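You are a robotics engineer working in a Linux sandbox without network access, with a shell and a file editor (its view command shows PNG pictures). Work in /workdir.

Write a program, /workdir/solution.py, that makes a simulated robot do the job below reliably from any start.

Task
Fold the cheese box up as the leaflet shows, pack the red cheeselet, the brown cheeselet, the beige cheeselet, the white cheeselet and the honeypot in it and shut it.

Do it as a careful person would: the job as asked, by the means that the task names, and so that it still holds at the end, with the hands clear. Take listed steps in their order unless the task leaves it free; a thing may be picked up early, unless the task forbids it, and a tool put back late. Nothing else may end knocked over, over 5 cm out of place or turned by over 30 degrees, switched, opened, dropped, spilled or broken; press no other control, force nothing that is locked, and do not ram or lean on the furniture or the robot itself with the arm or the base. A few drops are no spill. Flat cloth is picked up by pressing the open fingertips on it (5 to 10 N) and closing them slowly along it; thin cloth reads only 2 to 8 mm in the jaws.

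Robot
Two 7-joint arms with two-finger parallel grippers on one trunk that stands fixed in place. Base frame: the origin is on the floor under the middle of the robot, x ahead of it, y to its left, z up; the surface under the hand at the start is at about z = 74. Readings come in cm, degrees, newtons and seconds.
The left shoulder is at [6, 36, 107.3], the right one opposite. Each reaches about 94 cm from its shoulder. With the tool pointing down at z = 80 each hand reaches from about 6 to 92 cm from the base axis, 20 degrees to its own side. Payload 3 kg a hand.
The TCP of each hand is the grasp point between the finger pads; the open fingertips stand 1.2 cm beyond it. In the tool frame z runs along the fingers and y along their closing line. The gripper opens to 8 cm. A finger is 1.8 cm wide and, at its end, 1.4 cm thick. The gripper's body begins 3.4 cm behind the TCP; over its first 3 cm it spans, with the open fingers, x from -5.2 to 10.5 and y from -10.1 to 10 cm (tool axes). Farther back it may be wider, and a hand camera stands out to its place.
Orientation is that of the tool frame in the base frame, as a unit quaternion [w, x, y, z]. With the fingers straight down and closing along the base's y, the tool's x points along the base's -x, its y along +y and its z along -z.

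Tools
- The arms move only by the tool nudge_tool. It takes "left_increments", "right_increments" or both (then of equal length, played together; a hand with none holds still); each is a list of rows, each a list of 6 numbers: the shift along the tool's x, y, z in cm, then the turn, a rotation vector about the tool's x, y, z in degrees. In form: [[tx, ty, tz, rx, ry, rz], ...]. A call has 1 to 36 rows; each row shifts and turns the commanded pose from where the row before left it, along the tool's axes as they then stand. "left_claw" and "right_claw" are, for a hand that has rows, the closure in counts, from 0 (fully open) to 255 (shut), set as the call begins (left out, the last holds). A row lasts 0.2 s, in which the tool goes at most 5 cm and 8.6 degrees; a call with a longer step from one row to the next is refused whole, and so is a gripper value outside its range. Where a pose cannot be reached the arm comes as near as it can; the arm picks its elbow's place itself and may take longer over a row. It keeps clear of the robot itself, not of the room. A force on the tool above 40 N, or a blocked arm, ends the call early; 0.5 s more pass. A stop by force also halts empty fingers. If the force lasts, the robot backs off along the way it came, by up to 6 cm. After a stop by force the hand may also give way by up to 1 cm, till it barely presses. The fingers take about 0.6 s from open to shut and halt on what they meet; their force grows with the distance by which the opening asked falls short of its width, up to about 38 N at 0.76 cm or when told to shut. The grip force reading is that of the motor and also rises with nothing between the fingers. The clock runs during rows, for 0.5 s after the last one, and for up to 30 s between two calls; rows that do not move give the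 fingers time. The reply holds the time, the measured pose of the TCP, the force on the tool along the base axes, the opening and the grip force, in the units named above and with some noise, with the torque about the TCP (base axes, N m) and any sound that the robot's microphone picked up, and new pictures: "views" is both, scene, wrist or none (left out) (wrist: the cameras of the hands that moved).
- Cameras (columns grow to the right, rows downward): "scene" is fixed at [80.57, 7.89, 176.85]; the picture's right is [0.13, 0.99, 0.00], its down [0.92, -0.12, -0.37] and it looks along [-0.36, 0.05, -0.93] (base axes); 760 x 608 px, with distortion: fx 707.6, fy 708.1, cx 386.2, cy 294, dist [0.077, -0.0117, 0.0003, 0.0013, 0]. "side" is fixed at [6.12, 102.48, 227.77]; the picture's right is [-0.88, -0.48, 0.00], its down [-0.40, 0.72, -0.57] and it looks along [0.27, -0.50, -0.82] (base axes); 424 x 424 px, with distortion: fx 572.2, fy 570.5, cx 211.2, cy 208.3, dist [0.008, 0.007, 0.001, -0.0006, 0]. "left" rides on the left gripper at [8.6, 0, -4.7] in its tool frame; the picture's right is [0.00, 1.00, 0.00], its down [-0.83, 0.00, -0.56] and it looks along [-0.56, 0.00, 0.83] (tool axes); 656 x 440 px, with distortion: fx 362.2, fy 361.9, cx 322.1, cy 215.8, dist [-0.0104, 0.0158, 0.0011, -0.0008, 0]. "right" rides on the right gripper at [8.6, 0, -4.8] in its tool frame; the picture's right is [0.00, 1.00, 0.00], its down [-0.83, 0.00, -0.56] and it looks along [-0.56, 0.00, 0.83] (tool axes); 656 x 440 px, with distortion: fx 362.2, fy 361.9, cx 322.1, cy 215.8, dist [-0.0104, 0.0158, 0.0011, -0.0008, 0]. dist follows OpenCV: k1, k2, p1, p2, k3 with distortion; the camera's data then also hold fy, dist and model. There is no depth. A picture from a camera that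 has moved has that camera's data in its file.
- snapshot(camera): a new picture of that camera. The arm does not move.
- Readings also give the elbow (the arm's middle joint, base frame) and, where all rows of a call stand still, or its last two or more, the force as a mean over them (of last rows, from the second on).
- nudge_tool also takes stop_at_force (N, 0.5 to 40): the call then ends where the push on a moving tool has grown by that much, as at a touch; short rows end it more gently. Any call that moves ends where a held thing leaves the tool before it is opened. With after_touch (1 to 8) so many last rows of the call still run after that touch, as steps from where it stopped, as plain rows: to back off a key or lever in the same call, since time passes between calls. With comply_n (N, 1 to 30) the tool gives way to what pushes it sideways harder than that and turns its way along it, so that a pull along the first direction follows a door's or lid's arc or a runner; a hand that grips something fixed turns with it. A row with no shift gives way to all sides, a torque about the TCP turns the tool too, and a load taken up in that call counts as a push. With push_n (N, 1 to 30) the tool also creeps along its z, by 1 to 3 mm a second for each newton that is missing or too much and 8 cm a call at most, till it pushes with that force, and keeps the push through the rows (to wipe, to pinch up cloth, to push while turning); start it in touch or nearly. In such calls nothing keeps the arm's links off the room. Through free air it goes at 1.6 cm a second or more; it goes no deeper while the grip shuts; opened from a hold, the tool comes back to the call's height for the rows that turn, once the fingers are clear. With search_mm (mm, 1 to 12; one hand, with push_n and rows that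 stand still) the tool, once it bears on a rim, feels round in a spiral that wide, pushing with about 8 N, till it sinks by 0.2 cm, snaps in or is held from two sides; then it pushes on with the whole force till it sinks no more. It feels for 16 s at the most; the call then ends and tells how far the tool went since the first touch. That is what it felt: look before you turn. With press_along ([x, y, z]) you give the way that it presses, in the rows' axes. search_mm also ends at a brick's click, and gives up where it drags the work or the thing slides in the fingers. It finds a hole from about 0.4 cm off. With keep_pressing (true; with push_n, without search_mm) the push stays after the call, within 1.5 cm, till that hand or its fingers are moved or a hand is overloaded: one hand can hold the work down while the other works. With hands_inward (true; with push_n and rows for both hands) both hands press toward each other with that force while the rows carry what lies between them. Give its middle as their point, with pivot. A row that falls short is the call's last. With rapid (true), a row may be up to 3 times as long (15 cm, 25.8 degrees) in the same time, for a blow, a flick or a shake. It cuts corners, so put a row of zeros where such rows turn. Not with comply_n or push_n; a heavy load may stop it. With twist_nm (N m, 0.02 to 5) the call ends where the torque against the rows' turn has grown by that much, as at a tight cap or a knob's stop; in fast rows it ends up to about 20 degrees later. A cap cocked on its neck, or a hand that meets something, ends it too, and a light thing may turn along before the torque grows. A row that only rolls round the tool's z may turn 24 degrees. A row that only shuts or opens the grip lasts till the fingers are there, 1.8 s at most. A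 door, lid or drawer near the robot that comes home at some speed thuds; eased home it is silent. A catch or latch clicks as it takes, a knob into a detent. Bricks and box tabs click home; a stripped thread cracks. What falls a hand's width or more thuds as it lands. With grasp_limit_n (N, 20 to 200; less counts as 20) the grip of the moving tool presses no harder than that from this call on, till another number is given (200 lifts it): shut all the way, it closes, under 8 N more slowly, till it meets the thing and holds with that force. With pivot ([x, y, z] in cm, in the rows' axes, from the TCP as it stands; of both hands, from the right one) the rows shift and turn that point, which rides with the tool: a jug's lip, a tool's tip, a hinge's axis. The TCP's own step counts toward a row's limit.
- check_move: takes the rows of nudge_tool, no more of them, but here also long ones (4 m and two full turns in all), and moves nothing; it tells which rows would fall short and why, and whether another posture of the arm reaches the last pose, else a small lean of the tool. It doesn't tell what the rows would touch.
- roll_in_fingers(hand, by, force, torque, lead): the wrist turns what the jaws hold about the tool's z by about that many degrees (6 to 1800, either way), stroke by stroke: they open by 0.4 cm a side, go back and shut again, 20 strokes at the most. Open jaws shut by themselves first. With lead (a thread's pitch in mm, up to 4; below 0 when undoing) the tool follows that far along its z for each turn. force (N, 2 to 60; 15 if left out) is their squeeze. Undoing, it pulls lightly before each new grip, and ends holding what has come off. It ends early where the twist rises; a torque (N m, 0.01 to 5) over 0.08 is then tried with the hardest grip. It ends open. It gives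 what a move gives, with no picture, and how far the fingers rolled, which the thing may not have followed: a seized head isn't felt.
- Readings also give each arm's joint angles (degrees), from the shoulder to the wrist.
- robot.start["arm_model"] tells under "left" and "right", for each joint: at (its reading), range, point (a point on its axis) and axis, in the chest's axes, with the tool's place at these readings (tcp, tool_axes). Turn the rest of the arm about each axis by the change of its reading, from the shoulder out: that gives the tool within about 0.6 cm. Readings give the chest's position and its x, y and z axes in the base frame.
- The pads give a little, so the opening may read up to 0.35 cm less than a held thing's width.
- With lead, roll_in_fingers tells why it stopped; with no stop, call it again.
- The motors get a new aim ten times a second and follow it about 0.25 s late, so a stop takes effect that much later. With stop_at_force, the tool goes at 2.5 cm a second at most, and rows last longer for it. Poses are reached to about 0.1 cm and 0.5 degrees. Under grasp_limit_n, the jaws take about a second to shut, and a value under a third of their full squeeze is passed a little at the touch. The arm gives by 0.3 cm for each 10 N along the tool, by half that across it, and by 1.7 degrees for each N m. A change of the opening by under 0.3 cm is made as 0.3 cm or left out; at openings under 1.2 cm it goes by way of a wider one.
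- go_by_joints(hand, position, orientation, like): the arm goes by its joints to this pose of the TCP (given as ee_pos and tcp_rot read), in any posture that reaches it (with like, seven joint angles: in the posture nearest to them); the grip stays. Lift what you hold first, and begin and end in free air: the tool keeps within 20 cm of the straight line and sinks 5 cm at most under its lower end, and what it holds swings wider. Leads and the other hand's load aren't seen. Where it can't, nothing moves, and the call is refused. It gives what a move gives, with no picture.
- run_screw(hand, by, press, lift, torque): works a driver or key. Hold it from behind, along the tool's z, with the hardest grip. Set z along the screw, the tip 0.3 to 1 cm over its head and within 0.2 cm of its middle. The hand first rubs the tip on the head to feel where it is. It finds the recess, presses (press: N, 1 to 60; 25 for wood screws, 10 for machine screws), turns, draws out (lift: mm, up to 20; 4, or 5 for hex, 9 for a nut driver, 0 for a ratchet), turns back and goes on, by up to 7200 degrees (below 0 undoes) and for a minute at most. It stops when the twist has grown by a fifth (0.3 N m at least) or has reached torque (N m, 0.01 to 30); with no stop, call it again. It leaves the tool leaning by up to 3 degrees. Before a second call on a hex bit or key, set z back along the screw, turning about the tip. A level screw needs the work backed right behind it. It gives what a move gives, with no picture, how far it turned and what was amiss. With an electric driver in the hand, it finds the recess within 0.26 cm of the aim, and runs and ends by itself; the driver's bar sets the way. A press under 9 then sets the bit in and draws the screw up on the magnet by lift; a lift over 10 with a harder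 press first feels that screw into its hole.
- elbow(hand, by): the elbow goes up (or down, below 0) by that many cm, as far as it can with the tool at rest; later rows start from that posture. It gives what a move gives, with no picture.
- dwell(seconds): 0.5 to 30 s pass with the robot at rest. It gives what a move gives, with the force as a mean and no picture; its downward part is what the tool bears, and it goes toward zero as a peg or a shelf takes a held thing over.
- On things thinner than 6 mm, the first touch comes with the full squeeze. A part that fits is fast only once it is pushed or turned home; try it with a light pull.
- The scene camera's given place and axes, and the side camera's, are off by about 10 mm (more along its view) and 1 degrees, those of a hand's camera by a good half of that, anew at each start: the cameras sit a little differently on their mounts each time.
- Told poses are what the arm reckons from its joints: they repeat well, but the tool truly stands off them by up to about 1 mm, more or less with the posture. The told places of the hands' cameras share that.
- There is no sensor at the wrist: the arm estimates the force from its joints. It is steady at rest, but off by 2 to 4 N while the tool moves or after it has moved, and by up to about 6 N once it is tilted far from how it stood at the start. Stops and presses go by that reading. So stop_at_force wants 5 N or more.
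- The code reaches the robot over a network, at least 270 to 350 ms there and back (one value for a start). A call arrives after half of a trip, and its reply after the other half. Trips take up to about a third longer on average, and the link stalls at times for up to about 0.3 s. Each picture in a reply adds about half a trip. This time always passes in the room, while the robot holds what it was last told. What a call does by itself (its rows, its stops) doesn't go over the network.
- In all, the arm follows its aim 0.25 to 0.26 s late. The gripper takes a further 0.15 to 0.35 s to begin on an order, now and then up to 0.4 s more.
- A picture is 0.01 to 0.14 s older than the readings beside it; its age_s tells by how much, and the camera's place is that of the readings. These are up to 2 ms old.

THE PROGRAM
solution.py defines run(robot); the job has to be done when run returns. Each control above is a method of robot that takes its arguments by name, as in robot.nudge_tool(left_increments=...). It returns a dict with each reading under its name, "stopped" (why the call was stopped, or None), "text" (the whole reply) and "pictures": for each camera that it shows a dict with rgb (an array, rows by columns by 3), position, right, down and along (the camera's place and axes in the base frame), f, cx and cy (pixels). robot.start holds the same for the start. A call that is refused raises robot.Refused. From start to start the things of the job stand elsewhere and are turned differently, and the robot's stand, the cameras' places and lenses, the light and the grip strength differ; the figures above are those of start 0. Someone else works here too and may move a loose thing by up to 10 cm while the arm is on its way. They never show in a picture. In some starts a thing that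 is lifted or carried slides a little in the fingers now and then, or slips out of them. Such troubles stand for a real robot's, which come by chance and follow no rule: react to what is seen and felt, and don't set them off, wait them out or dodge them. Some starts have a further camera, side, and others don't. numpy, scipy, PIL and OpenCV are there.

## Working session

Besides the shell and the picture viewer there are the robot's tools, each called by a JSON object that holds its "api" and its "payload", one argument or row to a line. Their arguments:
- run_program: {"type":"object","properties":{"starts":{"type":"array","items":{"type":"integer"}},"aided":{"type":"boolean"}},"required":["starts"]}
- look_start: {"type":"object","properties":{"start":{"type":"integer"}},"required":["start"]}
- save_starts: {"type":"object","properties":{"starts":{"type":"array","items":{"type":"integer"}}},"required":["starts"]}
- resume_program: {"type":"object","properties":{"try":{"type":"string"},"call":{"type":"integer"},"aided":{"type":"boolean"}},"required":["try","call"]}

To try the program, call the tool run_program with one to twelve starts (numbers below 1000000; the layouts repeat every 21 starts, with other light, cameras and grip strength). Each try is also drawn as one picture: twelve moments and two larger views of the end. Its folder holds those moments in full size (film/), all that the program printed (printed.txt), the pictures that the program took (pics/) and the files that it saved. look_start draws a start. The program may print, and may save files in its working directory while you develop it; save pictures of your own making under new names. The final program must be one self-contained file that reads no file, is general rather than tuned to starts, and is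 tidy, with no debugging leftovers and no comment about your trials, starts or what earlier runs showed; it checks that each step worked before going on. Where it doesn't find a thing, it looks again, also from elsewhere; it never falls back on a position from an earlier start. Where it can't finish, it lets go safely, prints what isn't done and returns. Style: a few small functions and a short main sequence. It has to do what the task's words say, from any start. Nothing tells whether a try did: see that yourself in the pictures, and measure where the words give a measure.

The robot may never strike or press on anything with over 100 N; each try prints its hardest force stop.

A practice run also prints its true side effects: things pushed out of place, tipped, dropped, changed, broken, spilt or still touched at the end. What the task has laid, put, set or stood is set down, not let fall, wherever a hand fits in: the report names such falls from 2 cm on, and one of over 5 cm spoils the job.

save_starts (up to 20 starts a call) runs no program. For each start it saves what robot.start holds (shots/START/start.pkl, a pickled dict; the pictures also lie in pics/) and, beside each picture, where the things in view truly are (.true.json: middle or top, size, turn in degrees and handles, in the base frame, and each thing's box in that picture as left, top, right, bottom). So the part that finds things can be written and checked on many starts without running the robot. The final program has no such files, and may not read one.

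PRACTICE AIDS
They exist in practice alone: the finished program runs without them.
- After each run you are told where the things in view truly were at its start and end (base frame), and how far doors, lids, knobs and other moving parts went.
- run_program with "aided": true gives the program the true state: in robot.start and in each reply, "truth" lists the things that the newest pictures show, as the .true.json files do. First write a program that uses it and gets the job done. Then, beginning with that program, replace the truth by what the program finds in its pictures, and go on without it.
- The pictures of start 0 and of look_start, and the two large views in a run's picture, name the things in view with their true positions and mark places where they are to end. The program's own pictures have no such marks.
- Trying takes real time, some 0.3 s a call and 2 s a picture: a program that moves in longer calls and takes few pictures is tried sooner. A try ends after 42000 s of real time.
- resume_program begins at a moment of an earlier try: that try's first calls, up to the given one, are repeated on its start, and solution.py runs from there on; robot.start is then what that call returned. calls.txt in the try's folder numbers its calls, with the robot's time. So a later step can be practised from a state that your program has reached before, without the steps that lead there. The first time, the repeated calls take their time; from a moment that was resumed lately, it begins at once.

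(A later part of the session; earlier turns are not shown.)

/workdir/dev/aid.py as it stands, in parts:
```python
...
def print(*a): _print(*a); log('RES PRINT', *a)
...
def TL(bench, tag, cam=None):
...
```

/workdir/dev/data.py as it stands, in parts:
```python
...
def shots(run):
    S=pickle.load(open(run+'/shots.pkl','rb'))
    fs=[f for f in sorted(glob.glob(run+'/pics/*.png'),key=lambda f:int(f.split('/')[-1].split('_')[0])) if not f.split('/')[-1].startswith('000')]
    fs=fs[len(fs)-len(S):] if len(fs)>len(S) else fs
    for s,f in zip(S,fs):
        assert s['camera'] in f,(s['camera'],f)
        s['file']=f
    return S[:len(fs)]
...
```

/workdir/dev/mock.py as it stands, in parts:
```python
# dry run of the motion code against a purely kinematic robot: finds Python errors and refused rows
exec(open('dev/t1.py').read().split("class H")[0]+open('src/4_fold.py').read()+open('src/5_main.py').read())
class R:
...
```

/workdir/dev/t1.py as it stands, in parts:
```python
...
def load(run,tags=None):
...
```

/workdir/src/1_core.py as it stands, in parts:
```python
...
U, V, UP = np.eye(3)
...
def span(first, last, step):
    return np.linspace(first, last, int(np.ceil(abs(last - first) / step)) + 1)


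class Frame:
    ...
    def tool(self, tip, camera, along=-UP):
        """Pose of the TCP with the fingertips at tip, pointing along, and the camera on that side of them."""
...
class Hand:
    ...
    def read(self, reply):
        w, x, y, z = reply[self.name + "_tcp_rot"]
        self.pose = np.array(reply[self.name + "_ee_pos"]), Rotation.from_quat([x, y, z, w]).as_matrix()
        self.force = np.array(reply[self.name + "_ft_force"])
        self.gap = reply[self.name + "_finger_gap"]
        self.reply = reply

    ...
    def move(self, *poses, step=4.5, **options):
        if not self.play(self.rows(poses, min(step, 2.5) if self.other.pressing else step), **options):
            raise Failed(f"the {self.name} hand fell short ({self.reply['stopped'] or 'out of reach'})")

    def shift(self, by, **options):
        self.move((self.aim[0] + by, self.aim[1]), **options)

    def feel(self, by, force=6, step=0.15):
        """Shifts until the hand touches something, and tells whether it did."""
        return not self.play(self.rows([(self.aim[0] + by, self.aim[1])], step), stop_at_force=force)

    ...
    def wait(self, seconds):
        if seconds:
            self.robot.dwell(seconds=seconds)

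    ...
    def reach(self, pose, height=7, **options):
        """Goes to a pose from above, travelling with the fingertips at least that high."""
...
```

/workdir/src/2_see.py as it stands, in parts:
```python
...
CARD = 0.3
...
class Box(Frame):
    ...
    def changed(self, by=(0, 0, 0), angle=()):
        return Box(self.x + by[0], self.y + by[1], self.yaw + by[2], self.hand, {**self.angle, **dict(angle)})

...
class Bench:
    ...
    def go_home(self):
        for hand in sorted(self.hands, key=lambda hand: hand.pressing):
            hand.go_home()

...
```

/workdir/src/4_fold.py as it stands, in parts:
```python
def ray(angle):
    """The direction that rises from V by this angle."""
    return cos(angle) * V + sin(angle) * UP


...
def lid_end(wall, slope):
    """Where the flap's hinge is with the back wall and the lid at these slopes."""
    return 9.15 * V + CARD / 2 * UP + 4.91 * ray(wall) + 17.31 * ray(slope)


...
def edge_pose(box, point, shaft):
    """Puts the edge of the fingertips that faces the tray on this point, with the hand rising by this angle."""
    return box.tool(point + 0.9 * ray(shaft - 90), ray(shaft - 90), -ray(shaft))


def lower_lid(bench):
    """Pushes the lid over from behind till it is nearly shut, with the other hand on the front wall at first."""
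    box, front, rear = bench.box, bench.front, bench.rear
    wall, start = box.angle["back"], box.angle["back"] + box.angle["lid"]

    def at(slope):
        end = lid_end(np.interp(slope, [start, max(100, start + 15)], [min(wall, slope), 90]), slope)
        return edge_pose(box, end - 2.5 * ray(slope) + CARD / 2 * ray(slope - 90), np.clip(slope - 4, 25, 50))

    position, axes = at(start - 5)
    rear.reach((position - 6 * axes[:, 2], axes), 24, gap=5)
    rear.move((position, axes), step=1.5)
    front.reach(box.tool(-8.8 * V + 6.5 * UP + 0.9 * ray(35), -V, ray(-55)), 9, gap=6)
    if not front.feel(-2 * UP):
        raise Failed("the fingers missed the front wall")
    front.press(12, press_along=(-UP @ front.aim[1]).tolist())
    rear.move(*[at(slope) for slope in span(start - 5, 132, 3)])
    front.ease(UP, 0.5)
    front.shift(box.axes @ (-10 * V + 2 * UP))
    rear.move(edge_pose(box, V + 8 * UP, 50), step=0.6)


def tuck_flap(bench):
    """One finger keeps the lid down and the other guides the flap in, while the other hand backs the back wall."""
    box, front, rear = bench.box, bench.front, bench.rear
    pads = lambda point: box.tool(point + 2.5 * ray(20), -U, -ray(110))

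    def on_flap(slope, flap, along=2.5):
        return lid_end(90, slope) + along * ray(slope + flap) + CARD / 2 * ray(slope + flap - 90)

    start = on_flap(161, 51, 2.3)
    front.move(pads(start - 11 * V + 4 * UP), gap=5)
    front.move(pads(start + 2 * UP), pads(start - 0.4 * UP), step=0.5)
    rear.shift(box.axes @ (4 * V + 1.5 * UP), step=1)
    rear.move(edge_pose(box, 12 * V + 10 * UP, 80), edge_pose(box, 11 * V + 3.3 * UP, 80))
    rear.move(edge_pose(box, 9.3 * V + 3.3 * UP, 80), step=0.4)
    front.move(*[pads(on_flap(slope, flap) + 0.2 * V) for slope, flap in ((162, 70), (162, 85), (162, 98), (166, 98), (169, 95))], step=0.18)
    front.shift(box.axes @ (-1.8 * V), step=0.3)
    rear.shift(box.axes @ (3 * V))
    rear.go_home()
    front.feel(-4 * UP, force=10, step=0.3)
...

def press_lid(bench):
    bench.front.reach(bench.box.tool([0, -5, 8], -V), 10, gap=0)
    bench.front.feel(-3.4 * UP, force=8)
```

{"api": "resume_program", "payload": {
  "try": "076_start3",
  "call": 758,
  "aided": true
}}

```text
start 3: the program ran to its end; ended at 1762 s after 46 calls; force stops 0; side effects: none; picture: runs/078_start3/film.png
truly, at the start (base frame, cm): cheese box middle [58.7, 12.5, 74.1], turned 175.0 degrees; red cheeselet middle [39.2, 18.2, 75.2], turned -5.0 degrees; cheese box inside top [58.7, 12.3, 74.3], turned 175.0 degrees; brown cheeselet middle [65.8, 58.7, 75.2], turned 49.0 degrees; beige cheeselet middle [58.4, 37.9, 75.2], turned 162.0 degrees; white cheeselet middle [39.2, -28.0, 75.2], turned 84.0 degrees; honeypot middle [41.9, 2.6, 75.5], turned -119.0 degrees; cheese box left back ear middle [68.7, -0.1, 74.1], turned to 0.0 degrees (shut 90.0, open 0.0); cheese box left lid wing middle [66.7, -11.4, 74.1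], turned to 0.0 degrees (shut 90.0, open 0.0); cheese box back wall middle [57.7, 0.9, 74.1], turned to -0.0 degrees (shut 90.0, open 0.0); cheese box lid middle [56.7, -10.2, 74.1], turned to 0.0 degrees (shut 90.0, open 0.0); cheese box left side middle [69.8, 11.5, 74.1], turned to 0.0 degrees (shut 90.0, open 0.0); box leaflet middle [91.8, 4.4, 87.3], turned -100.0 degrees; cheese box lid flap middle [55.7, -20.8, 74.1], turned to 0.0 degrees (shut 90.0, open 0.0); cheese box right back ear middle [46.6, 2.0, 74.1], turned to 0.0 degrees (shut 90.0, open 0.0); cheese box right lid wing middle [46.6, -9.6, 74.1], turned to 0.0 degrees (shut 90.0, open 0.0)
truly, at the end (base frame, cm): cheese box middle [53.2, 5.1, 74.1], turned -176.0 degrees; red cheeselet middle [56.9, 8.9, 75.5], turned -49.0 degrees; cheese box inside top [53.2, 5.0, 74.3], turned -176.0 degrees; brown cheeselet middle [49.5, 8.4, 75.5], turned 96.0 degrees; beige cheeselet middle [57.8, 1.1, 75.5], turned -148.0 degrees; white cheeselet middle [49.8, 0.6, 75.5], turned 42.0 degrees; honeypot middle [53.4, 5.0, 75.8], turned -113.0 degrees; cheese box lid flap middle [52.6, 13.0, 81.0], turned to 88.4 degrees (shut 90.0, open 0.0); cheese box wall top middle [52.5, 14.0, 79.1], turned to 89.6 degrees (shut 90.0, open 0.0); cheese box front wall middle [52.5, 14.3, 76.6], turned to 89.4 degrees (shut 90.0, open 0.0); cheese box lid middle [53.3, 4.1, 81.0], turned to 80.7 degrees (shut 90.0, open 0.0); cheese box left lid wing middle [61.3, 5.5, 79.2], turned to 91.3 degrees (shut 90.0, open 0.0); cheese box right lid wing middle [45.0, 4.2, 79.2], turned to 88.9 degrees (shut 90.0, open 0.0); cheese box back wall middle [53.9, -4.2, 76.6], turned to 86.2 degrees (shut 90.0, open 0.0); cheese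 box left side middle [61.8, 5.8, 76.6], turned to 89.1 degrees (shut 90.0, open 0.0); cheese box right back ear middle [48.0, -4.2, 76.6], turned to 89.4 degrees (shut 90.0, open 0.0)
truly, parts that move: cheese box left back ear turns from 90 (shut) to 0 (open) degrees: 0 at the start, 0 to 95.8 on the way, 90.1 at the end; cheese box left lid wing turns from 90 (shut) to 0 (open) degrees: 0 at the start, 0 to 91.8 on the way, 91.3 at the end; cheese box back wall turns from 90 (shut) to 0 (open) degrees: -0 at the start, -0 to 90.7 on the way, 86.2 at the end; cheese box lid turns from 90 (shut) to 0 (open) degrees: 0 at the start, -0.9 to 80.7 on the way, 80.7 at the end; cheese box left side turns from 90 (shut) to 0 (open) degrees: 0 at the start, 0 to 89.1 on the way, 89.1 at the end; cheese box lid flap turns from 90 (shut) to 0 (open) degrees: 0 at the start, 0 to 93.7 on the way, 88.4 at the end; cheese box right back ear turns from 90 (shut) to 0 (open) degrees: 0 at the start, 0 to 95.6 on the way, 89.4 at the end; cheese box right lid wing turns from 90 (shut) to 0 (open) degrees: 0 at the start, 0 to 89.2 on the way, 88.9 at the end
The box is folded, packed and shut.
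```

```bash
cd /workdir; dev/r 078; dev/pp 4 0.7 078_start3 $(grep "RES T" runs/078*/log.txt | awk '{print $3"x"}' | head -12)
```

```text
== 078_start3
T 772 placed box [0.2 -0.1] flapmid[-4.6 8.2] bawa91 lili75 lifl47 rF [-1. -3. 5.] fF [0. 0. 1.]
T 774 released box [0.2 -0.1] flapmid[-4.3 9. ] bawa87 lili76 lifl47 rF [-1. -1. 3.] fF [0. 0. 1.]
T 776 behind box [0.2 -0.1] flapmid[-4.3 9.1] bawa86 lili77 lifl48 rF [-1. -1. 2.] fF [0. 0. 1.]
T 778 backed box [0.2 -0.1] flapmid[-4.3 9.1] bawa86 lili77 lifl48 rF [-2. -2. 1.] fF [0. 0. 1.]
T 780 (162, 70) box [0.1 -0. ] flapmid[-4.2 8.3] bawa86 lili79 lifl57 rF [-2. -2. 1.] fF [4. -1. 1.]
T 782 (162, 85) box [0.1 0.1] flapmid[-3.9 8. ] bawa86 lili78 lifl74 rF [-2. -2. 1.] fF [4. -1. 1.]
T 784 (162, 98) box [0.1 0.1] flapmid[-3.7 7.8] bawa86 lili78 lifl87 rF [-2. -2. 1.] fF [4. -2. 2.]
T 786 (166, 98) box [0.1 0.1] flapmid[-3.8 7.1] bawa86 lili80 lifl89 rF [-2. -2. 1.] fF [5. -4. 5.]
T 788 (169, 95) box [0.1 0.1] flapmid[-3.8 7.1] bawa86 lili81 lifl89 rF [-2. -2. 1.] fF [4. -5. 16.]
T 790 out box [0.2 -0.6] flapmid[-4. 7.1] bawa90 lili76 lifl94 rF [-2. -2. 1.] fF [-6. 4. 14.]
T 792 free box [0.2 -0.6] flapmid[-4. 7.1] bawa90 lili76 lifl94 rF [-0. -2. 1.] fF [-6. 4. 14.]
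T 799 down box [0.1 -0.8] flapmid[-3.9 7. ] lili81 lifl88 rF [-1. -2. 2.] fF [-2. 1. 4.]
T 804 end box [0.1 -0.8] flapmid[-3.9 7. ] lili81 lifl88 rF [-1. -2. 2.] fF [0. 0. 1.]
PRINT The box is folded, packed and shut.
END call 804
```

View /workdir/dev/v.png

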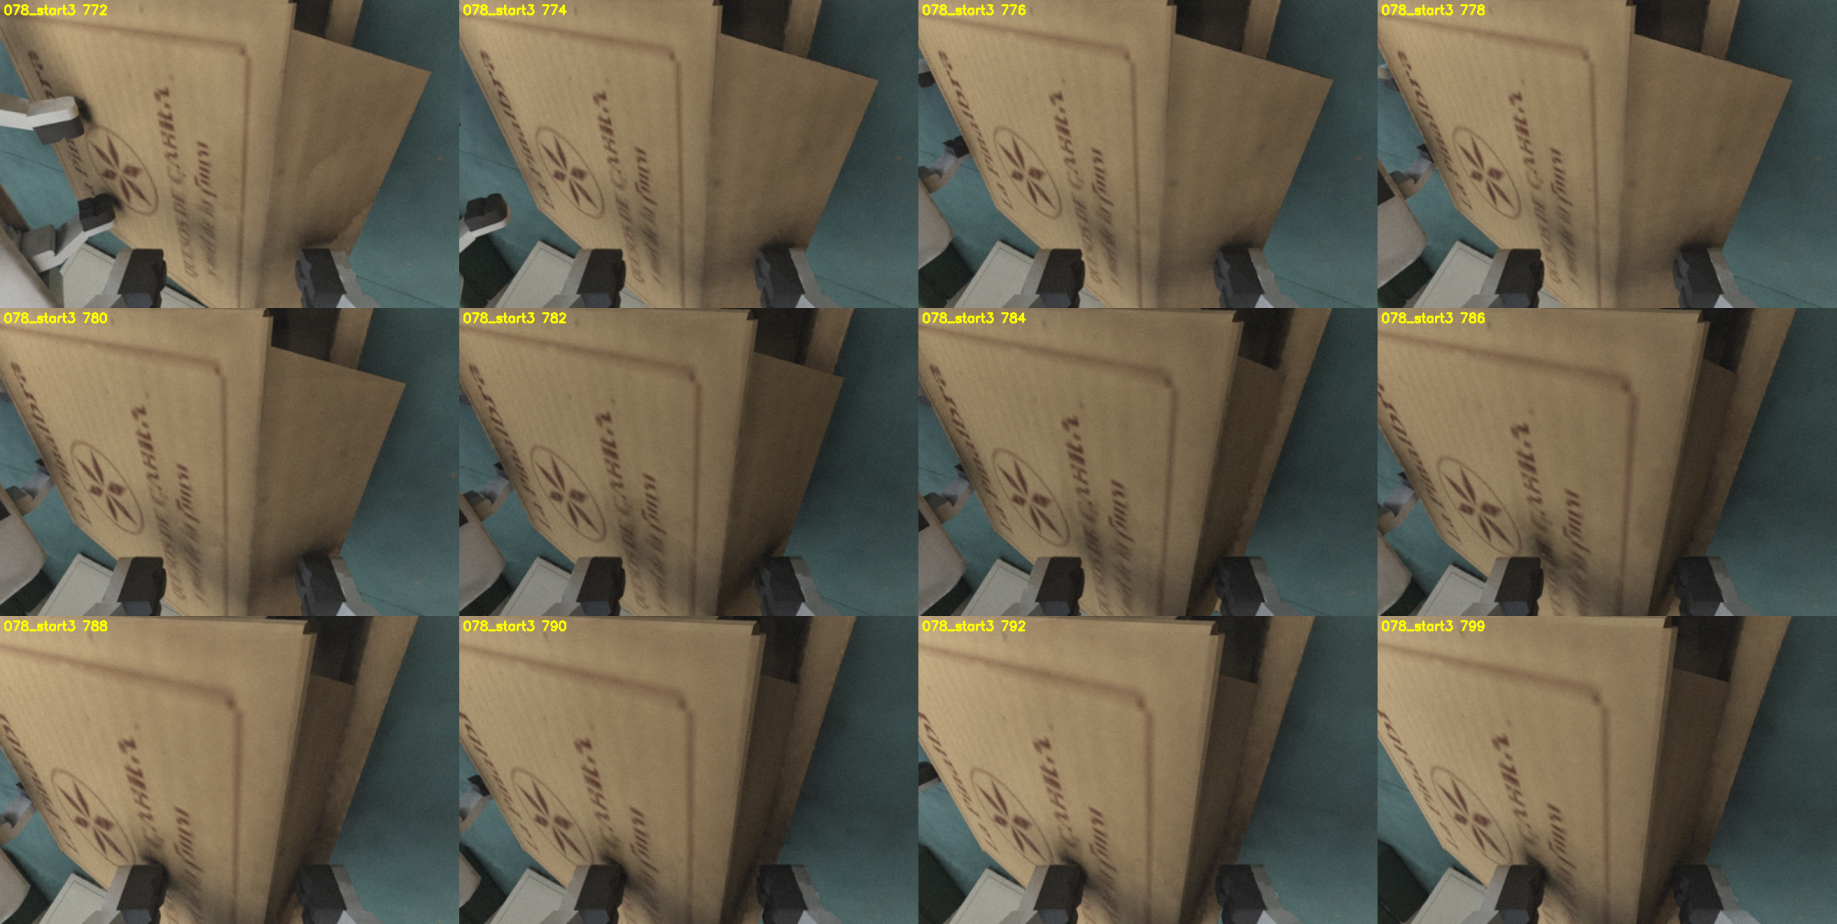

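```bash
cd /workdir; cat > dev/x.py <<'E'
def fold_tray(bench): pass
def fold_lid(bench): pass
def fill(bench): pass
TOP = 106
def shut(bench):
    lower_lid(bench)
    box, front, rear = bench.box, bench.front, bench.rear
    pads = lambda point: box.tool(point + 2.5 * ray(20), -U, -ray(110))
    def on_flap(slope, flap, along=2.5):
        return lid_end(86, slope) + along * ray(slope + flap) + CARD / 2 * ray(slope + flap - 90)
    start = on_flap(163, 47, 2.7)
    front.move(pads(start - 11 * V + 4 * UP), gap=5)
    front.move(pads(start + 2.5 * UP), pads(start), step=0.5)
    TL(bench, 'placed')
    rear.shift(box.axes @ (4 * V + 1.5 * UP), step=1)
    rear.move(edge_pose(box, 12 * V + 10 * UP, 80), edge_pose(box, 11.5 * V + 3.5 * UP, 90))
    TL(bench, 'behind')
    rear.move(edge_pose(box, 9.6 * V + 3.5 * UP, 90), step=0.4)
    TL(bench, 'backed')
    for slope, flap in ((163, 70), (162, 90), (162, TOP), (167, TOP), (170, TOP)):
        front.move(pads(on_flap(slope, flap)), step=0.18)
        TL(bench, (slope, flap))
    front.shift(box.axes @ (-1.5 * V), step=0.3)
    TL(bench, 'out')
    front.move(box.tool([0, -7.8, 5.9], -U), step=0.2)
    TL(bench, 'level')
    front.feel(-1.6 * UP, force=10)
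    TL(bench, 'down')
    front.shift(1.5 * UP, step=0.3)
    rear.shift(box.axes @ (3 * V))
    bench.go_home(); TL(bench, 'end')
    front.wait(30); TL(bench, 'later')
E
dev/build truth 076_start3 758 dev/x.py
```

```text
(no output)
```

{"api": "resume_program", "payload": {
  "try": "076_start3",
  "call": 758,
  "aided": true
}}

```text
start 3: the program ran to its end; ended at 1805 s after 48 calls; force stops 0; side effects: none; picture: runs/079_start3/film.png
truly, at the start (base frame, cm): cheese box middle [58.7, 12.5, 74.1], turned 175.0 degrees; red cheeselet middle [39.2, 18.2, 75.2], turned -5.0 degrees; cheese box inside top [58.7, 12.3, 74.3], turned 175.0 degrees; brown cheeselet middle [65.8, 58.7, 75.2], turned 49.0 degrees; beige cheeselet middle [58.4, 37.9, 75.2], turned 162.0 degrees; white cheeselet middle [39.2, -28.0, 75.2], turned 84.0 degrees; honeypot middle [41.9, 2.6, 75.5], turned -119.0 degrees; cheese box left back ear middle [68.7, -0.1, 74.1], turned to 0.0 degrees (shut 90.0, open 0.0); cheese box left lid wing middle [66.7, -11.4, 74.1], turned to 0.0 degrees (shut 90.0, open 0.0); cheese box back wall middle [57.7, 0.9, 74.1], turned to -0.0 degrees (shut 90.0, open 0.0); cheese box lid middle [56.7, -10.2, 74.1], turned to 0.0 degrees (shut 90.0, open 0.0); cheese box left side middle [69.8, 11.5, 74.1], turned to 0.0 degrees (shut 90.0, open 0.0); box leaflet middle [91.8, 4.4, 87.3], turned -100.0 degrees; cheese box lid flap middle [55.7, -20.8, 74.1], turned to 0.0 degrees (shut 90.0, open 0.0); cheese box right back ear middle [46.6, 2.0, 74.1], turned to 0.0 degrees (shut 90.0, open 0.0); cheese box right lid wing middle [46.6, -9.6, 74.1], turned to 0.0 degrees (shut 90.0, open 0.0)
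truly, at the end (base frame, cm): cheese box middle [53.1, 6.6, 74.1], turned -175.0 degrees; red cheeselet middle [56.8, 10.6, 75.5], turned -49.0 degrees; cheese box inside top [53.1, 6.4, 74.3], turned -175.0 degrees; brown cheeselet middle [49.4, 10.1, 75.5], turned 97.0 degrees; beige cheeselet middle [57.8, 2.7, 75.5], turned -148.0 degrees; white cheeselet middle [49.8, 2.1, 75.5], turned 42.0 degrees; honeypot middle [53.3, 6.7, 75.8], turned -113.0 degrees; cheese box wall top middle [52.4, 15.4, 79.1], turned to 85.6 degrees (shut 90.0, open 0.0); cheese box front wall middle [52.3, 15.8, 76.6], turned to 89.4 degrees (shut 90.0, open 0.0); cheese box inner wall middle [52.4, 15.0, 76.7], turned to 93.5 degrees (shut 90.0, open 0.0); cheese box lid flap middle [53.6, 0.5, 96.1], turned to 26.5 degrees (shut 90.0, open 0.0); cheese box lid middle [53.9, -3.2, 86.3], turned to 54.4 degrees (shut 90.0, open 0.0); cheese box right lid wing middle [45.6, -1.9, 86.1], turned to 88.9 degrees (shut 90.0, open 0.0); cheese box left lid wing middle [61.9, -0.6, 86.1], turned to 91.2 degrees (shut 90.0, open 0.0); cheese box left side middle [61.8, 7.3, 76.6], turned to 89.1 degrees (shut 90.0, open 0.0); cheese box right side middle [44.5, 5.9, 76.6], turned to 89.9 degrees (shut 90.0, open 0.0)
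truly, parts that move: cheese box left back ear turns from 90 (shut) to 0 (open) degrees: 0 at the start, 0 to 95.8 on the way, 88.7 at the end; cheese box left lid wing turns from 90 (shut) to 0 (open) degrees: 0 at the start, 0 to 91.8 on the way, 91.2 at the end; cheese box back wall turns from 90 (shut) to 0 (open) degrees: -0 at the start, -0 to 90.3 on the way, 51.6 at the end; cheese box lid turns from 90 (shut) to 0 (open) degrees: 0 at the start, -1 to 91.2 on the way, 54.4 at the end; cheese box left side turns from 90 (shut) to 0 (open) degrees: 0 at the start, 0 to 89.1 on the way, 89.1 at the end; cheese box lid flap turns from 90 (shut) to 0 (open) degrees: 0 at the start, 0 to 46.9 on the way, 26.5 at the end; cheese box right back ear turns from 90 (shut) to 0 (open) degrees: 0 at the start, 0 to 95.6 on the way, 89.7 at the end; cheese box right lid wing turns from 90 (shut) to 0 (open) degrees: 0 at the start, 0 to 89.2 on the way, 88.9 at the end
The box is folded, packed and shut.
```

```bash
cd /workdir; dev/r 079; dev/l 079 774 800 100
```

```text
== 079_start3
T 772 placed box [0.1 -2.1] flapmid[-4.4 7.7] bawa86 lili81 lifl47 rF [-0. -1. 5.] fF [0. 0. 1.]
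T 775 behind box [0.1 -2.1] flapmid[-4.4 7.7] bawa86 lili81 lifl47 rF [-2. -1. 2.] fF [0. 0. 1.]
T 777 backed box [0.1 -2.1] flapmid[-4.4 7.7] bawa86 lili81 lifl47 rF [-0. -1. 1.] fF [0. 0. 1.]
T 779 (163, 70) box [0.2 -1.5] flapmid[-4.5 6.9] bawa86 lili83 lifl47 rF [-0. -1. 1.] fF [1. 0. 1.]
T 781 (162, 90) box [0.1 -1. ] flapmid[-4.4 6.6] bawa87 lili84 lifl47 rF [-0. -1. 1.] fF [1. -2. 1.]
T 783 (162, 106) box [0.1 -0.7] flapmid[-4.3 6.2] bawa87 lili85 lifl47 rF [-0. -1. 1.] fF [1. -1. 1.]
T 785 (167, 106) box [0.1 -0.7] flapmid[-4.5 5.1] bawa87 lili89 lifl33 rF [-0. -1. 1.] fF [1. -0. 4.]
T 787 (170, 106) box [0.1 -0.7] flapmid[-4.7 5.3] bawa88 lili91 lifl6 rF [-0. -1. 1.] fF [-2. -1. 10.]
T 789 out box [0.2 -1.7] flapmid[-4.8 5.3] bawa90 lili88 lifl6 rF [-0. -1. 1.] fF [-3. 1. 9.]
T 791 level box [0.1 -2.5] flapmid[-4.8 5.1] bawa90 lili87 lifl23 rF [-0. -1. 1.] fF [1. 0. 1.]
T 793 down box [0.1 -2.5] flapmid[-4.8 5.2] bawa89 lili90 lifl12 rF [-0. -1. 1.] fF [1. -0. 4.]
T 804 end box [0.1 -2.5] flapmid[2.7 22.1] lili54 lifl26 rF [-0. -3. 1.] fF [-0. 0. 0.]
T 806 later box [0.1 -2.5] flapmid[2.7 22.1] lili54 lifl26 rF [-0. -3. 1.] fF [-0. 0. 0.]
PRINT The box is folded, packed and shut.
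END call 806
#774 t1727 R 6 [-0.05 12.45 3.31] err [-0.04 0.04 -0.19] r0.2 F [-1.9 1.5 1.6] g4.99/0 oF [-0.4 -0.7
#776 t1730 R 5 [-0.1 10.64 3.38] err [-0.1 0.14 -0.12] r0.2 F [-0.7 0.1 1.] g4.99/0 oF [-0.4 -0.6 0.
#778 t1733 L 6 [-0.02 -6.31 9.22] err [-0.02 0.03 0.16] r0.2 F [0.7 -1. 0.9] g4.99/0 oF [-0.8 0.1 1.
#780 t1735 L 5 [-0.04 -5.48 9.09] err [-0.05 0.06 0.16] r0.2 F [-1. -1.6 1.] g4.99/0 oF [-0.8 0.1 1.
#782 t1737 L 4 [0.03 -4.78 8.87] err [0.02 0.08 0.11] r0.2 F [-0.6 -1.3 0.9] g4.99/0 oF [-0.8 0.2 1.
#784 t1741 L 9 [-0.02 -4.94 7.46] err [-0.02 0.1 0.16] r0.2 F [0.4 -0.9 3.9] g4.99/0 oF [-0.8 0. 0.9
#786 t1743 L 5 [-0.02 -4.97 6.81] err [-0.02 0.13 0.41] r0.2 F [-1.6 1.9 10.1] g4.93/0 oF [-0.7 0.1 
#788 t1746 L 5 [0.01 -6.34 6.8] err [0.01 0.26 0.39] r0.2 F [-0.3 3. 8.6] g4.90/0 oF [-0.7 0.2 1.] 
#790 t1748 L 5 [-0.04 -7.78 5.96] err [-0.04 0.02 0.06] r0.4 F [0.4 -0.6 0.9] g4.99/0 oF [-1. -0.4 1
#792 t1751 L 11 [0.02 -7.64 5.66] err [0.02 0.16 1.36] r0.0 F [-0.1 -0.7 4.] g4.99/1 oF [-0.7 -0.4 1
#794 t1753 L 6 [-0.04 -7.75 7.02] err [-0.06 -0.11 -0.14] r0.3 F [0.9 -0.2 0.5] g4.99/0 oF [-0.6 -0.
#795 t1754 R 1 [-0.14 13.6 3.42] err [-0.14 0.1 -0.08] r0.2 F [-1. -1.4 0.7] g4.99/0 oF [1. -0.4 1.]
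#796 t1756 L 2 [0.55 -15.73 6.98] err [-0.07 -0.13 -0.18] r0.4 F [1.1 1.8 0.5] g4.99/0 oF [-1.4 -0.2
#797 t1757 L 4 [0.61 -15.78 23.87] err [-0.01 -0.17 -0.13] r0.2 F [-0. -0.7 0.7] g4.99/0 oF [-1.9 -0
#798 t1761 L 12 [0.76 -29.13 29.85] err [-0.04 -0.27 -0.15] r0.3 F [0. -0.3 1.] g8.00/0 oF [-0.8 0.7
#800 t1765 R 1 [-0.09 13.69 6.94] err [-0.09 0.19 -0.06] r0.2 F [-2.9 -0.7 0.7] g4.99/0 oF [0.4 -0.2
```

```bash
cd /workdir; dev/l 079 762 771 112; echo; dev/l 078 762 771 112; grep -h "cheese box'" -r runs/079_start3/*.txt | head -2; python3 - <<'E'
import pickle
S=pickle.load(open('/workdir/runs/079_start3/shots.pkl','rb'))
for t in S[0]['truth']:
    if t['name'] in('cheese box','cheese box lid','cheese box lid flap','honeypot'): print(t)
E
```

```text
#762 t1689 L 7 [-0.14 -8.05 9.18] err [-0.13 0.01 -0.05] r0.5 F [0.9 -0.9 -0.3] g5.98/0 oF [-3.1 1. 0.8] 
#763 t1690 L 1 [0.07 -8.05 7.03] err [0.06 0.01 0.01] r0.4 F [0.2 -0.3 0.9] g5.98/0 oF [-1.6 0.3 0.2] 
#764 t1694 L 14 [0.1 -7.95 5.38] err [0.09 0.12 0.36] r0.5 F [0.1 0.6 1.8] g5.98/0 oF [-1.6 -0.2 -0.3] TOUCH14
#765 t1696 L 4 [0.09 -7.9 5.23] err [-0. 0.05 -0.15] r0.1 F [0.2 2.7 9.8] g5.98/0 oF [-1.6 -0.2 -0.3] 
#766 t1704 R 36 [-0.1 0.04 15.49] err [-0.1 -0.01 -0.1] r0.2 F [-1.9 2.7 2.2] g4.99/1 oF [-0.6 3.4 10.9] 
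#767 t1705 L 3 [0.12 -8.08 5.34] err [0.02 -0.18 -0.88] r0.2 F [-0.9 -0.3 -0.1] g5.98/0 oF [-2.6 2.5 2.1] 
#768 t1708 L 3 [0.09 -17.97 7.29] err [-0.03 0.11 -0.05] r0.0 F [0.3 0.1 0.] g5.98/0 oF [-2.9 0.8 2.5] 
#769 t1711 R 14 [-0.12 1.76 7.35] err [-0.12 0.07 -0.07] r0.2 F [-1.3 -0.3 5.1] g5.02/0 oF [0.4 0.1 0.] 
#770 t1714 L 11 [-0.05 -17.97 13.67] err [-0.05 0.15 -0.08] r0.2 F [0.2 -0.2 0.1] g4.99/0 oF [-0.6 0.1 1.3] 
#771 t1722 L 29 [-0.07 -7.04 9.89] err [-0.08 0.08 0.14] r0.2 F [0.4 -0.2 1.1] g4.99/0 oF [0.1 0.5 0.2] 

#762 t1689 L 7 [-0.1 -7.98 9.19] err [-0.1 0.08 -0.04] r0.3 F [0.9 -0.4 -0.2] g5.98/0 oF [-3.5 1. 0.8] 
#763 t1690 L 1 [0.04 -8.09 7.02] err [0.04 -0.03 -0.] r0.1 F [0.2 -0.6 0.7] g5.98/0 oF [-1.6 1. 0.9] 
#764 t1694 L 14 [0.04 -8.08 5.74] err [0.04 -0.02 0.72] r0.1 F [1.1 -1.6 1.2] g5.98/0 oF [-1.7 1. 1.] TOUCH12
#765 t1695 L 4 [0.04 -8.08 5.71] err [0. 0. -0.03] r0.2 F [-0.6 -2.3 11.] g5.98/0 oF [-1.6 1. 0.9] 
#766 t1703 R 36 [-0.14 0.11 15.54] err [-0.13 0.07 -0.05] r0.3 F [-2. 1.3 1.8] g5.02/0 oF [-0.9 -1.6 11.7] 
#767 t1705 L 3 [0.03 -8.08 6.34] err [-0.01 -0. -0.36] r0.3 F [0.5 -0.5 0.3] g5.98/0 oF [-1.2 1.1 1.4] 
#768 t1706 L 3 [-0.03 -18.09 8.28] err [-0.06 -0.01 -0.07] r0.4 F [0.4 0.7 0.2] g5.98/0 oF [-3.2 0.5 2.2] 
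#769 t1710 R 14 [-0.14 1.84 7.35] err [-0.13 0.15 -0.07] r0.2 F [-3.5 -0.6 5.] g5.02/0 oF [0.5 0.6 -0.1] 
#770 t1713 L 11 [-0.11 -17.9 14.4] err [-0.11 -0.01 -0.06] r0.6 F [1. -0.7 0.9] g4.99/0 oF [-2.2 -1.8 4.3] 
#771 t1720 L 28 [0.01 -6.8 9.95] err [0. 0.09 -0.11] r0.5 F [0.2 -0.2 0.7] g4.99/0 oF [-2.4 -1.3 4.2] 
{'name': 'cheese box', 'centre': [53.1, 6.4, 74.1], 'size': [17.3, 18.3, 0.3], 'yaw': -176.0, 'tilt': 0, 'foot_top_z': [74.0, 74.3]}
{'name': 'honeypot', 'centre': [53.3, 6.3, 75.8], 'size': [4.3, 4.3, 3.0], 'yaw': -113.0, 'tilt': 0, 'foot_top_z': [74.3, 77.3]}
{'name': 'cheese box lid', 'centre': [53.2, 5.4, 80.9], 'moves': 'turns', 'axis': [-1.0, -0.07, 0.0], 'pivot': [53.8, -3.0, 79.0], 'now': 81.0, 'shut_open': [90.0, 0.0]}
{'name': 'cheese box lid flap', 'centre': [52.4, 15.5, 81.7], 'handles': [[52.4, 16.5, 81.0]], 'moves': 'turns', 'axis': [-1.0, -0.07, 0.0], 'pivot': [52.6, 13.8, 82.8], 'now': 46.6, 'shut_open': [90.0, 0.0]}
```

```bash
cd /workdir; python3 - <<'E'
s=open('src/4_fold.py').read()
a=s.index("def lower_lid"); b=s.index("def press_lid")
s=s[:a]+'''def lower_lid(bench):
    """Pushes the lid over from behind till it is nearly shut. The other hand squares the tray and keeps it from sliding."""
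    box = bench.box = bench.box.changed([*(0.4 * bench.box.axes @ V)[:2], 0])
    front, rear = bench.front, bench.rear
    wall, start = box.angle["back"], box.angle["back"] + box.angle["lid"]
    stop = lambda away: box.tool(-(9.3 + away) * V + 4 * UP - 0.9 * ray(25), -V, ray(-65))

    def at(slope):
        end = lid_end(np.interp(slope, [start, max(100, start + 15)], [min(wall, slope), 90]), slope)
        return edge_pose(box, end - 2.5 * ray(slope) + CARD / 2 * ray(slope - 90), np.clip(slope - 4, 25, 50))

    position, axes = at(start - 8)
    rear.reach((position - 6 * axes[:, 2], axes), 24, gap=5)
    rear.move((position, axes), step=1.5)
    front.reach(stop(2.5), 9, gap=8)
    front.move(stop(0), step=0.3)
    rear.move(*[at(slope) for slope in span(start - 8, 132, 3)])
    front.move(stop(10))
    rear.move(edge_pose(box, V + 8 * UP, 50), step=0.6)


def tuck_flap(bench):
    """One finger keeps the lid down and the other guides the flap in, while the other hand backs the back wall."""
    box, front, rear = bench.box, bench.front, bench.rear
    pads = lambda point: box.tool(point + 2.5 * ray(20), -U, -ray(110))

    def on_flap(slope, flap):
        return lid_end(86, slope) + 2.5 * ray(slope + flap) + CARD / 2 * ray(slope + flap - 90)

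    start = on_flap(163, 47) - 0.2 * V
    front.move(pads(start - 11 * V + 4 * UP), gap=5)
    front.move(pads(start + 2.5 * UP), pads(start), step=0.5)
    rear.shift(box.axes @ (4 * V + 1.5 * UP), step=1)
    rear.move(edge_pose(box, 12 * V + 10 * UP, 80), edge_pose(box, 11.5 * V + 3.5 * UP, 90))
    rear.move(edge_pose(box, 9.6 * V + 3.5 * UP, 90), step=0.4)
    front.move(*[pads(on_flap(*angles)) for angles in ((163, 70), (162, 90), (162, 106), (167, 106), (170, 106))], step=0.18)
    front.shift(box.axes @ (-1.5 * V), step=0.3)
    front.move(box.tool([0, -7.8, 5.9], -U), step=0.2)
    front.feel(-1.6 * UP, force=10)
    front.shift(1.5 * UP, step=0.3)
    rear.shift(box.axes @ (3 * V))


def shut_lid(bench):
    lower_lid(bench)
    tuck_flap(bench)


'''+s[b:]
open('src/4_fold.py','w').write(s)
s=open('dev/x.py').read()
s=s.replace("start = on_flap(163, 47, 2.7)","start = on_flap(163, 47) - 0.2 * V")
open('dev/x.py','w').write(s)
E
dev/build truth 076_start3 758 dev/x.py
```

```text
(no output)
```

{"api": "resume_program", "payload": {
  "try": "076_start3",
  "call": 758,
  "aided": true
}}

```text
start 3: the program ran to its end; ended at 1801 s after 48 calls; force stops 0; side effects: none; picture: runs/080_start3/film.png
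truly, at the start (base frame, cm): cheese box middle [58.7, 12.5, 74.1], turned 175.0 degrees; red cheeselet middle [39.2, 18.2, 75.2], turned -5.0 degrees; cheese box inside top [58.7, 12.3, 74.3], turned 175.0 degrees; brown cheeselet middle [65.8, 58.7, 75.2], turned 49.0 degrees; beige cheeselet middle [58.4, 37.9, 75.2], turned 162.0 degrees; white cheeselet middle [39.2, -28.0, 75.2], turned 84.0 degrees; honeypot middle [41.9, 2.6, 75.5], turned -119.0 degrees; cheese box left back ear middle [68.7, -0.1, 74.1], turned to 0.0 degrees (shut 90.0, open 0.0); cheese box left lid wing middle [66.7, -11.4, 74.1], turned to 0.0 degrees (shut 90.0, open 0.0); cheese box back wall middle [57.7, 0.9, 74.1], turned to -0.0 degrees (shut 90.0, open 0.0); cheese box lid middle [56.7, -10.2, 74.1], turned to 0.0 degrees (shut 90.0, open 0.0); cheese box left side middle [69.8, 11.5, 74.1], turned to 0.0 degrees (shut 90.0, open 0.0); box leaflet middle [91.8, 4.4, 87.3], turned -100.0 degrees; cheese box lid flap middle [55.7, -20.8, 74.1], turned to 0.0 degrees (shut 90.0, open 0.0); cheese box right back ear middle [46.6, 2.0, 74.1], turned to 0.0 degrees (shut 90.0, open 0.0); cheese box right lid wing middle [46.6, -9.6, 74.1], turned to 0.0 degrees (shut 90.0, open 0.0)
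truly, at the end (base frame, cm): cheese box middle [53.3, 3.6, 74.1], turned -176.0 degrees; red cheeselet middle [57.0, 7.6, 75.5], turned -49.0 degrees; cheese box inside top [53.3, 3.4, 74.3], turned -176.0 degrees; brown cheeselet middle [49.7, 7.1, 75.5], turned 96.0 degrees; beige cheeselet middle [57.9, -0.2, 75.5], turned -148.0 degrees; white cheeselet middle [49.9, -0.7, 75.5], turned 41.0 degrees; honeypot middle [53.5, 3.7, 75.8], turned -113.0 degrees; cheese box wall top middle [52.7, 12.4, 79.1], turned to 84.9 degrees (shut 90.0, open 0.0); cheese box front wall middle [52.6, 12.8, 76.6], turned to 89.4 degrees (shut 90.0, open 0.0); cheese box inner wall middle [52.7, 12.1, 76.7], turned to 94.2 degrees (shut 90.0, open 0.0); cheese box lid flap middle [52.7, 11.6, 76.4], turned to 85.1 degrees (shut 90.0, open 0.0); cheese box back wall middle [54.0, -5.6, 76.6], turned to 87.5 degrees (shut 90.0, open 0.0); cheese box right back ear middle [48.1, -5.6, 76.6], turned to 89.4 degrees (shut 90.0, open 0.0); cheese box lid middle [53.4, 2.9, 78.7], turned to 94.6 degrees (shut 90.0, open 0.0); cheese box left back ear middle [59.9, -4.8, 76.6], turned to 89.6 degrees (shut 90.0, open 0.0); cheese box left side middle [62.0, 4.3, 76.6], turned to 89.6 degrees (shut 90.0, open 0.0)
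truly, parts that move: cheese box left back ear turns from 90 (shut) to 0 (open) degrees: 0 at the start, 0 to 95.8 on the way, 89.6 at the end; cheese box left lid wing turns from 90 (shut) to 0 (open) degrees: 0 at the start, 0 to 91.8 on the way, 91.2 at the end; cheese box back wall turns from 90 (shut) to 0 (open) degrees: -0 at the start, -0 to 90.7 on the way, 87.5 at the end; cheese box lid turns from 90 (shut) to 0 (open) degrees: 0 at the start, -1 to 94.6 on the way, 94.6 at the end; cheese box left side turns from 90 (shut) to 0 (open) degrees: 0 at the start, 0 to 89.6 on the way, 89.6 at the end; cheese box lid flap turns from 90 (shut) to 0 (open) degrees: 0 at the start, 0 to 100.4 on the way, 85.1 at the end; cheese box right back ear turns from 90 (shut) to 0 (open) degrees: 0 at the start, 0 to 95.6 on the way, 89.4 at the end; cheese box right lid wing turns from 90 (shut) to 0 (open) degrees: 0 at the start, 0 to 89.2 on the way, 88.9 at the end
The box is folded, packed and shut.
```

```bash
cd /workdir; dev/r 080; dev/l 080 762 796 100 | cut -d' ' -f1,3-
```

```text
== 080_start3
T 771 placed box [0.1 0.4] flapmid[-4.5 7.9] bawa91 lili76 lifl47 rF [-1. -2. 4.] fF [1. -1. 1.]
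T 774 behind box [0.1 0.4] flapmid[-4.1 9.6] bawa86 lili75 lifl51 rF [-1. 0. 2.] fF [1. -1. 1.]
T 776 backed box [0.1 0.4] flapmid[-4. 9.6] bawa86 lili75 lifl52 rF [-3. -1. -0.] fF [1. -1. 1.]
T 778 (163, 70) box [0.1 0.5] flapmid[-3.9 9. ] bawa86 lili76 lifl70 rF [-3. -1. -0.] fF [2. -2. 0.]
T 780 (162, 90) box [0.1 0.5] flapmid[-3.6 9.1] bawa85 lili75 lifl86 rF [-3. -1. -0.] fF [4. -2. 2.]
T 782 (162, 106) box [0.1 0.5] flapmid[-3.4 9. ] bawa85 lili75 lifl100 rF [-3. -1. -0.] fF [5. -1. 1.]
T 784 (167, 106) box [0.1 0.5] flapmid[-3.5 7.2] bawa86 lili80 lifl100 rF [-3. -1. -0.] fF [3. -1. 2.]
T 786 (170, 106) box [0.1 0.6] flapmid[-3.6 6.1] bawa87 lili83 lifl100 rF [-3. -1. -0.] fF [3. -3. 2.]
T 788 out box [0.1 0.5] flapmid[-3.8 5.7] bawa87 lifl91 rF [-3. -1. -0.] fF [0. 0. 2.]
T 790 level box [0.1 0.5] flapmid[-3.8 3.9] bawa87 lifl89 rF [-3. -1. -0.] fF [0. 0. 0.]
T 792 down box [0.1 0.5] flapmid[-3.8 2.4] bawa88 lifl85 rF [-3. -1. -0.] fF [1. -0. 3.]
T 804 end box [0.1 0.5] flapmid[-3.8 2.4] bawa88 lili95 lifl85 rF [1. -2. 0.] fF [0. 0. 1.]
T 806 later box [0.1 0.5] flapmid[-3.8 2.4] bawa88 lili95 lifl85 rF [1. -2. 0.] fF [0. 0. 1.]
PRINT The box is folded, packed and shut.
END call 806
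#762 L 6 [-0.07 -12.2 9.05] err [-0.08 0.02 -0.07] r0.2 F [-0.7 -0.4 1.1] g8.00/0 oF [-3.6 0. 
#763 L 2 [-0.04 -12.19 3.63] err [-0.03 0.03 0.01] r0.4 F [0.4 0. 0.9] g8.00/0 oF [-1.8 0.3 2.
#764 L 9 [-0.01 -9.75 3.65] err [0. -0.03 0.03] r0.5 F [1.3 -2.2 0.9] g8.00/0 oF [-1.4 -0. 1.8
#766 R 37 [-0.02 0.5 15.52] err [-0.02 0.06 -0.08] r0.3 F [-0.4 3.3 3.6] g4.99/0 oF [0.8 -1.9 
#767 L 3 [0.02 -19.67 3.7] err [0.02 0.04 0.08] r0.2 F [-0.1 -1.1 0.8] g8.00/0 oF [-0.4 3. 1.7
#768 R 14 [0.02 2.24 7.28] err [0.02 0.16 -0.15] r0.3 F [-2.2 0.2 4.5] g4.99/0 oF [-0.3 -1.1 0
#769 L 11 [0.08 -17.76 13.9] err [0.08 -0. 0.06] r0.4 F [0.6 -0.3 0.3] g4.99/0 oF [-2.9 1.4 3.
#770 L 29 [0. -6.74 10.02] err [0.01 0.01 0.18] r0.2 F [-0.1 -1.2 1.3] g4.99/0 oF [-2.9 0.9 3.
#772 R 5 [-0.02 6.18 8.74] err [-0.03 0.1 -0.19] r0.3 F [-3. -1.8 1.6] g4.99/0 oF [0. -1.7 1.5
#773 R 6 [-0.02 12.94 3.41] err [-0.02 0.14 -0.09] r0.2 F [-0.6 1.4 2.3] g4.99/0 oF [0.1 -0.7 
#775 R 5 [-0.01 10.97 3.31] err [-0.01 0.06 -0.19] r0.2 F [-2.2 1.7 -0.5] g4.99/0 oF [-0.2 -0.
#777 L 7 [-0. -5.97 9.18] err [0. -0.03 0.13] r0.3 F [-0.8 -2.6 0.5] g5.02/1 oF [-2.3 2.6 -0.6
#779 L 5 [0.01 -5.19 9.09] err [0.01 -0.05 0.17] r0.3 F [-0.6 -4.3 1.7] g5.02/0 oF [-2.4 3.6 -
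#781 L 4 [0. -4.49 8.88] err [0.01 -0.02 0.13] r0.4 F [1. -4.8 1.2] g5.02/1 oF [-2.5 3.9 -0.5]
#783 L 9 [0. -4.72 7.41] err [0.01 -0.08 0.11] r0.2 F [0.5 -3. 1.7] g5.06/2 oF [-2.6 4. -0.5] 
#785 L 5 [-0.01 -4.69 6.53] err [-0. -0. 0.13] r0.2 F [-1.2 -4.2 2.1] g5.06/2 oF [-3. 5.8 -0.2
#787 L 5 [-0. -6.13 6.47] err [0. 0.07 0.07] r0.3 F [0.4 -0.2 1.9] g4.99/0 oF [-2.8 1.8 -0.1] 
#789 L 5 [0.03 -7.34 5.93] err [0.04 0.06 0.03] r0.3 F [0.4 0.1 0.2] g4.99/0 oF [-2. 1.8 -0.4]
#791 L 11 [-0. -7.34 4.64] err [0. 0.05 0.34] r0.5 F [0.2 -1.3 2.9] g4.99/0 oF [-2.1 1.5 -0.3]
#793 L 6 [0.01 -7.38 6.13] err [0.01 -0.04 -0.01] r0.1 F [0. -0.2 0.2] g4.99/0 oF [-1.9 1.7 -0
#794 R 1 [-0.03 13.99 3.37] err [-0.03 0.09 -0.13] r0.2 F [-4.6 -2.3 0.6] g4.99/0 oF [-0.2 -0.
#795 L 1 [-0.01 -7.34 6.97] err [-0.01 -0. -0.03] r0.1 F [-0. 0.6 0.5] g4.99/0 oF [-3.8 -2. 0.
#796 L 2 [0.63 -15.33 7.01] err [0.04 -0.01 0.01] r0.6 F [1.1 -0.2 0.4] g4.99/0 oF [-3.4 -1.3 
```

```bash
cd /workdir
python3 - <<'E'
s=open('/workdir/src/4_fold.py').read()
s=s.replace("end = lid_end(np.interp(slope, [start, max(100, start + 15)], [min(wall, slope), 90]), slope)","end = lid_end(min(90, wall + 0.86 * (slope - start)), slope)")
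open('/workdir/src/4_fold.py','w').write(s)
E
grep -c "heard: click" runs/076*/log.txt; grep -h "heard" runs/076*/log.txt | sed -E 's/ err.*(heard[^]]*).*/ \1/' | cut -c1-90; dev/pp 4 0.7 076_start4 176 266 290 356 383 424 522 612
```

```text
runs/076_start0/log.txt:1
runs/076_start17/log.txt:1
runs/076_start19/log.txt:1
runs/076_start3/log.txt:1
runs/076_start4/log.txt:1
runs/076_start5/log.txt:1
#427 t942 R 17 tip [-0.04 -8.65  5.3 ] heard: click, click'
#404 t885 L 17 tip [ 0.   -8.82  5.29] heard: click, click'
#385 t894 R 17 tip [ 0.03 -8.76  5.28] heard: click, click'
#395 t876 L 17 tip [-0.01 -8.73  5.3 ] heard: click, click'
#413 t884 L 17 tip [ 0.02 -8.76  5.29] heard: click, click'
#428 t894 L 17 tip [-0.03 -8.67  5.28] heard: click, click'
```

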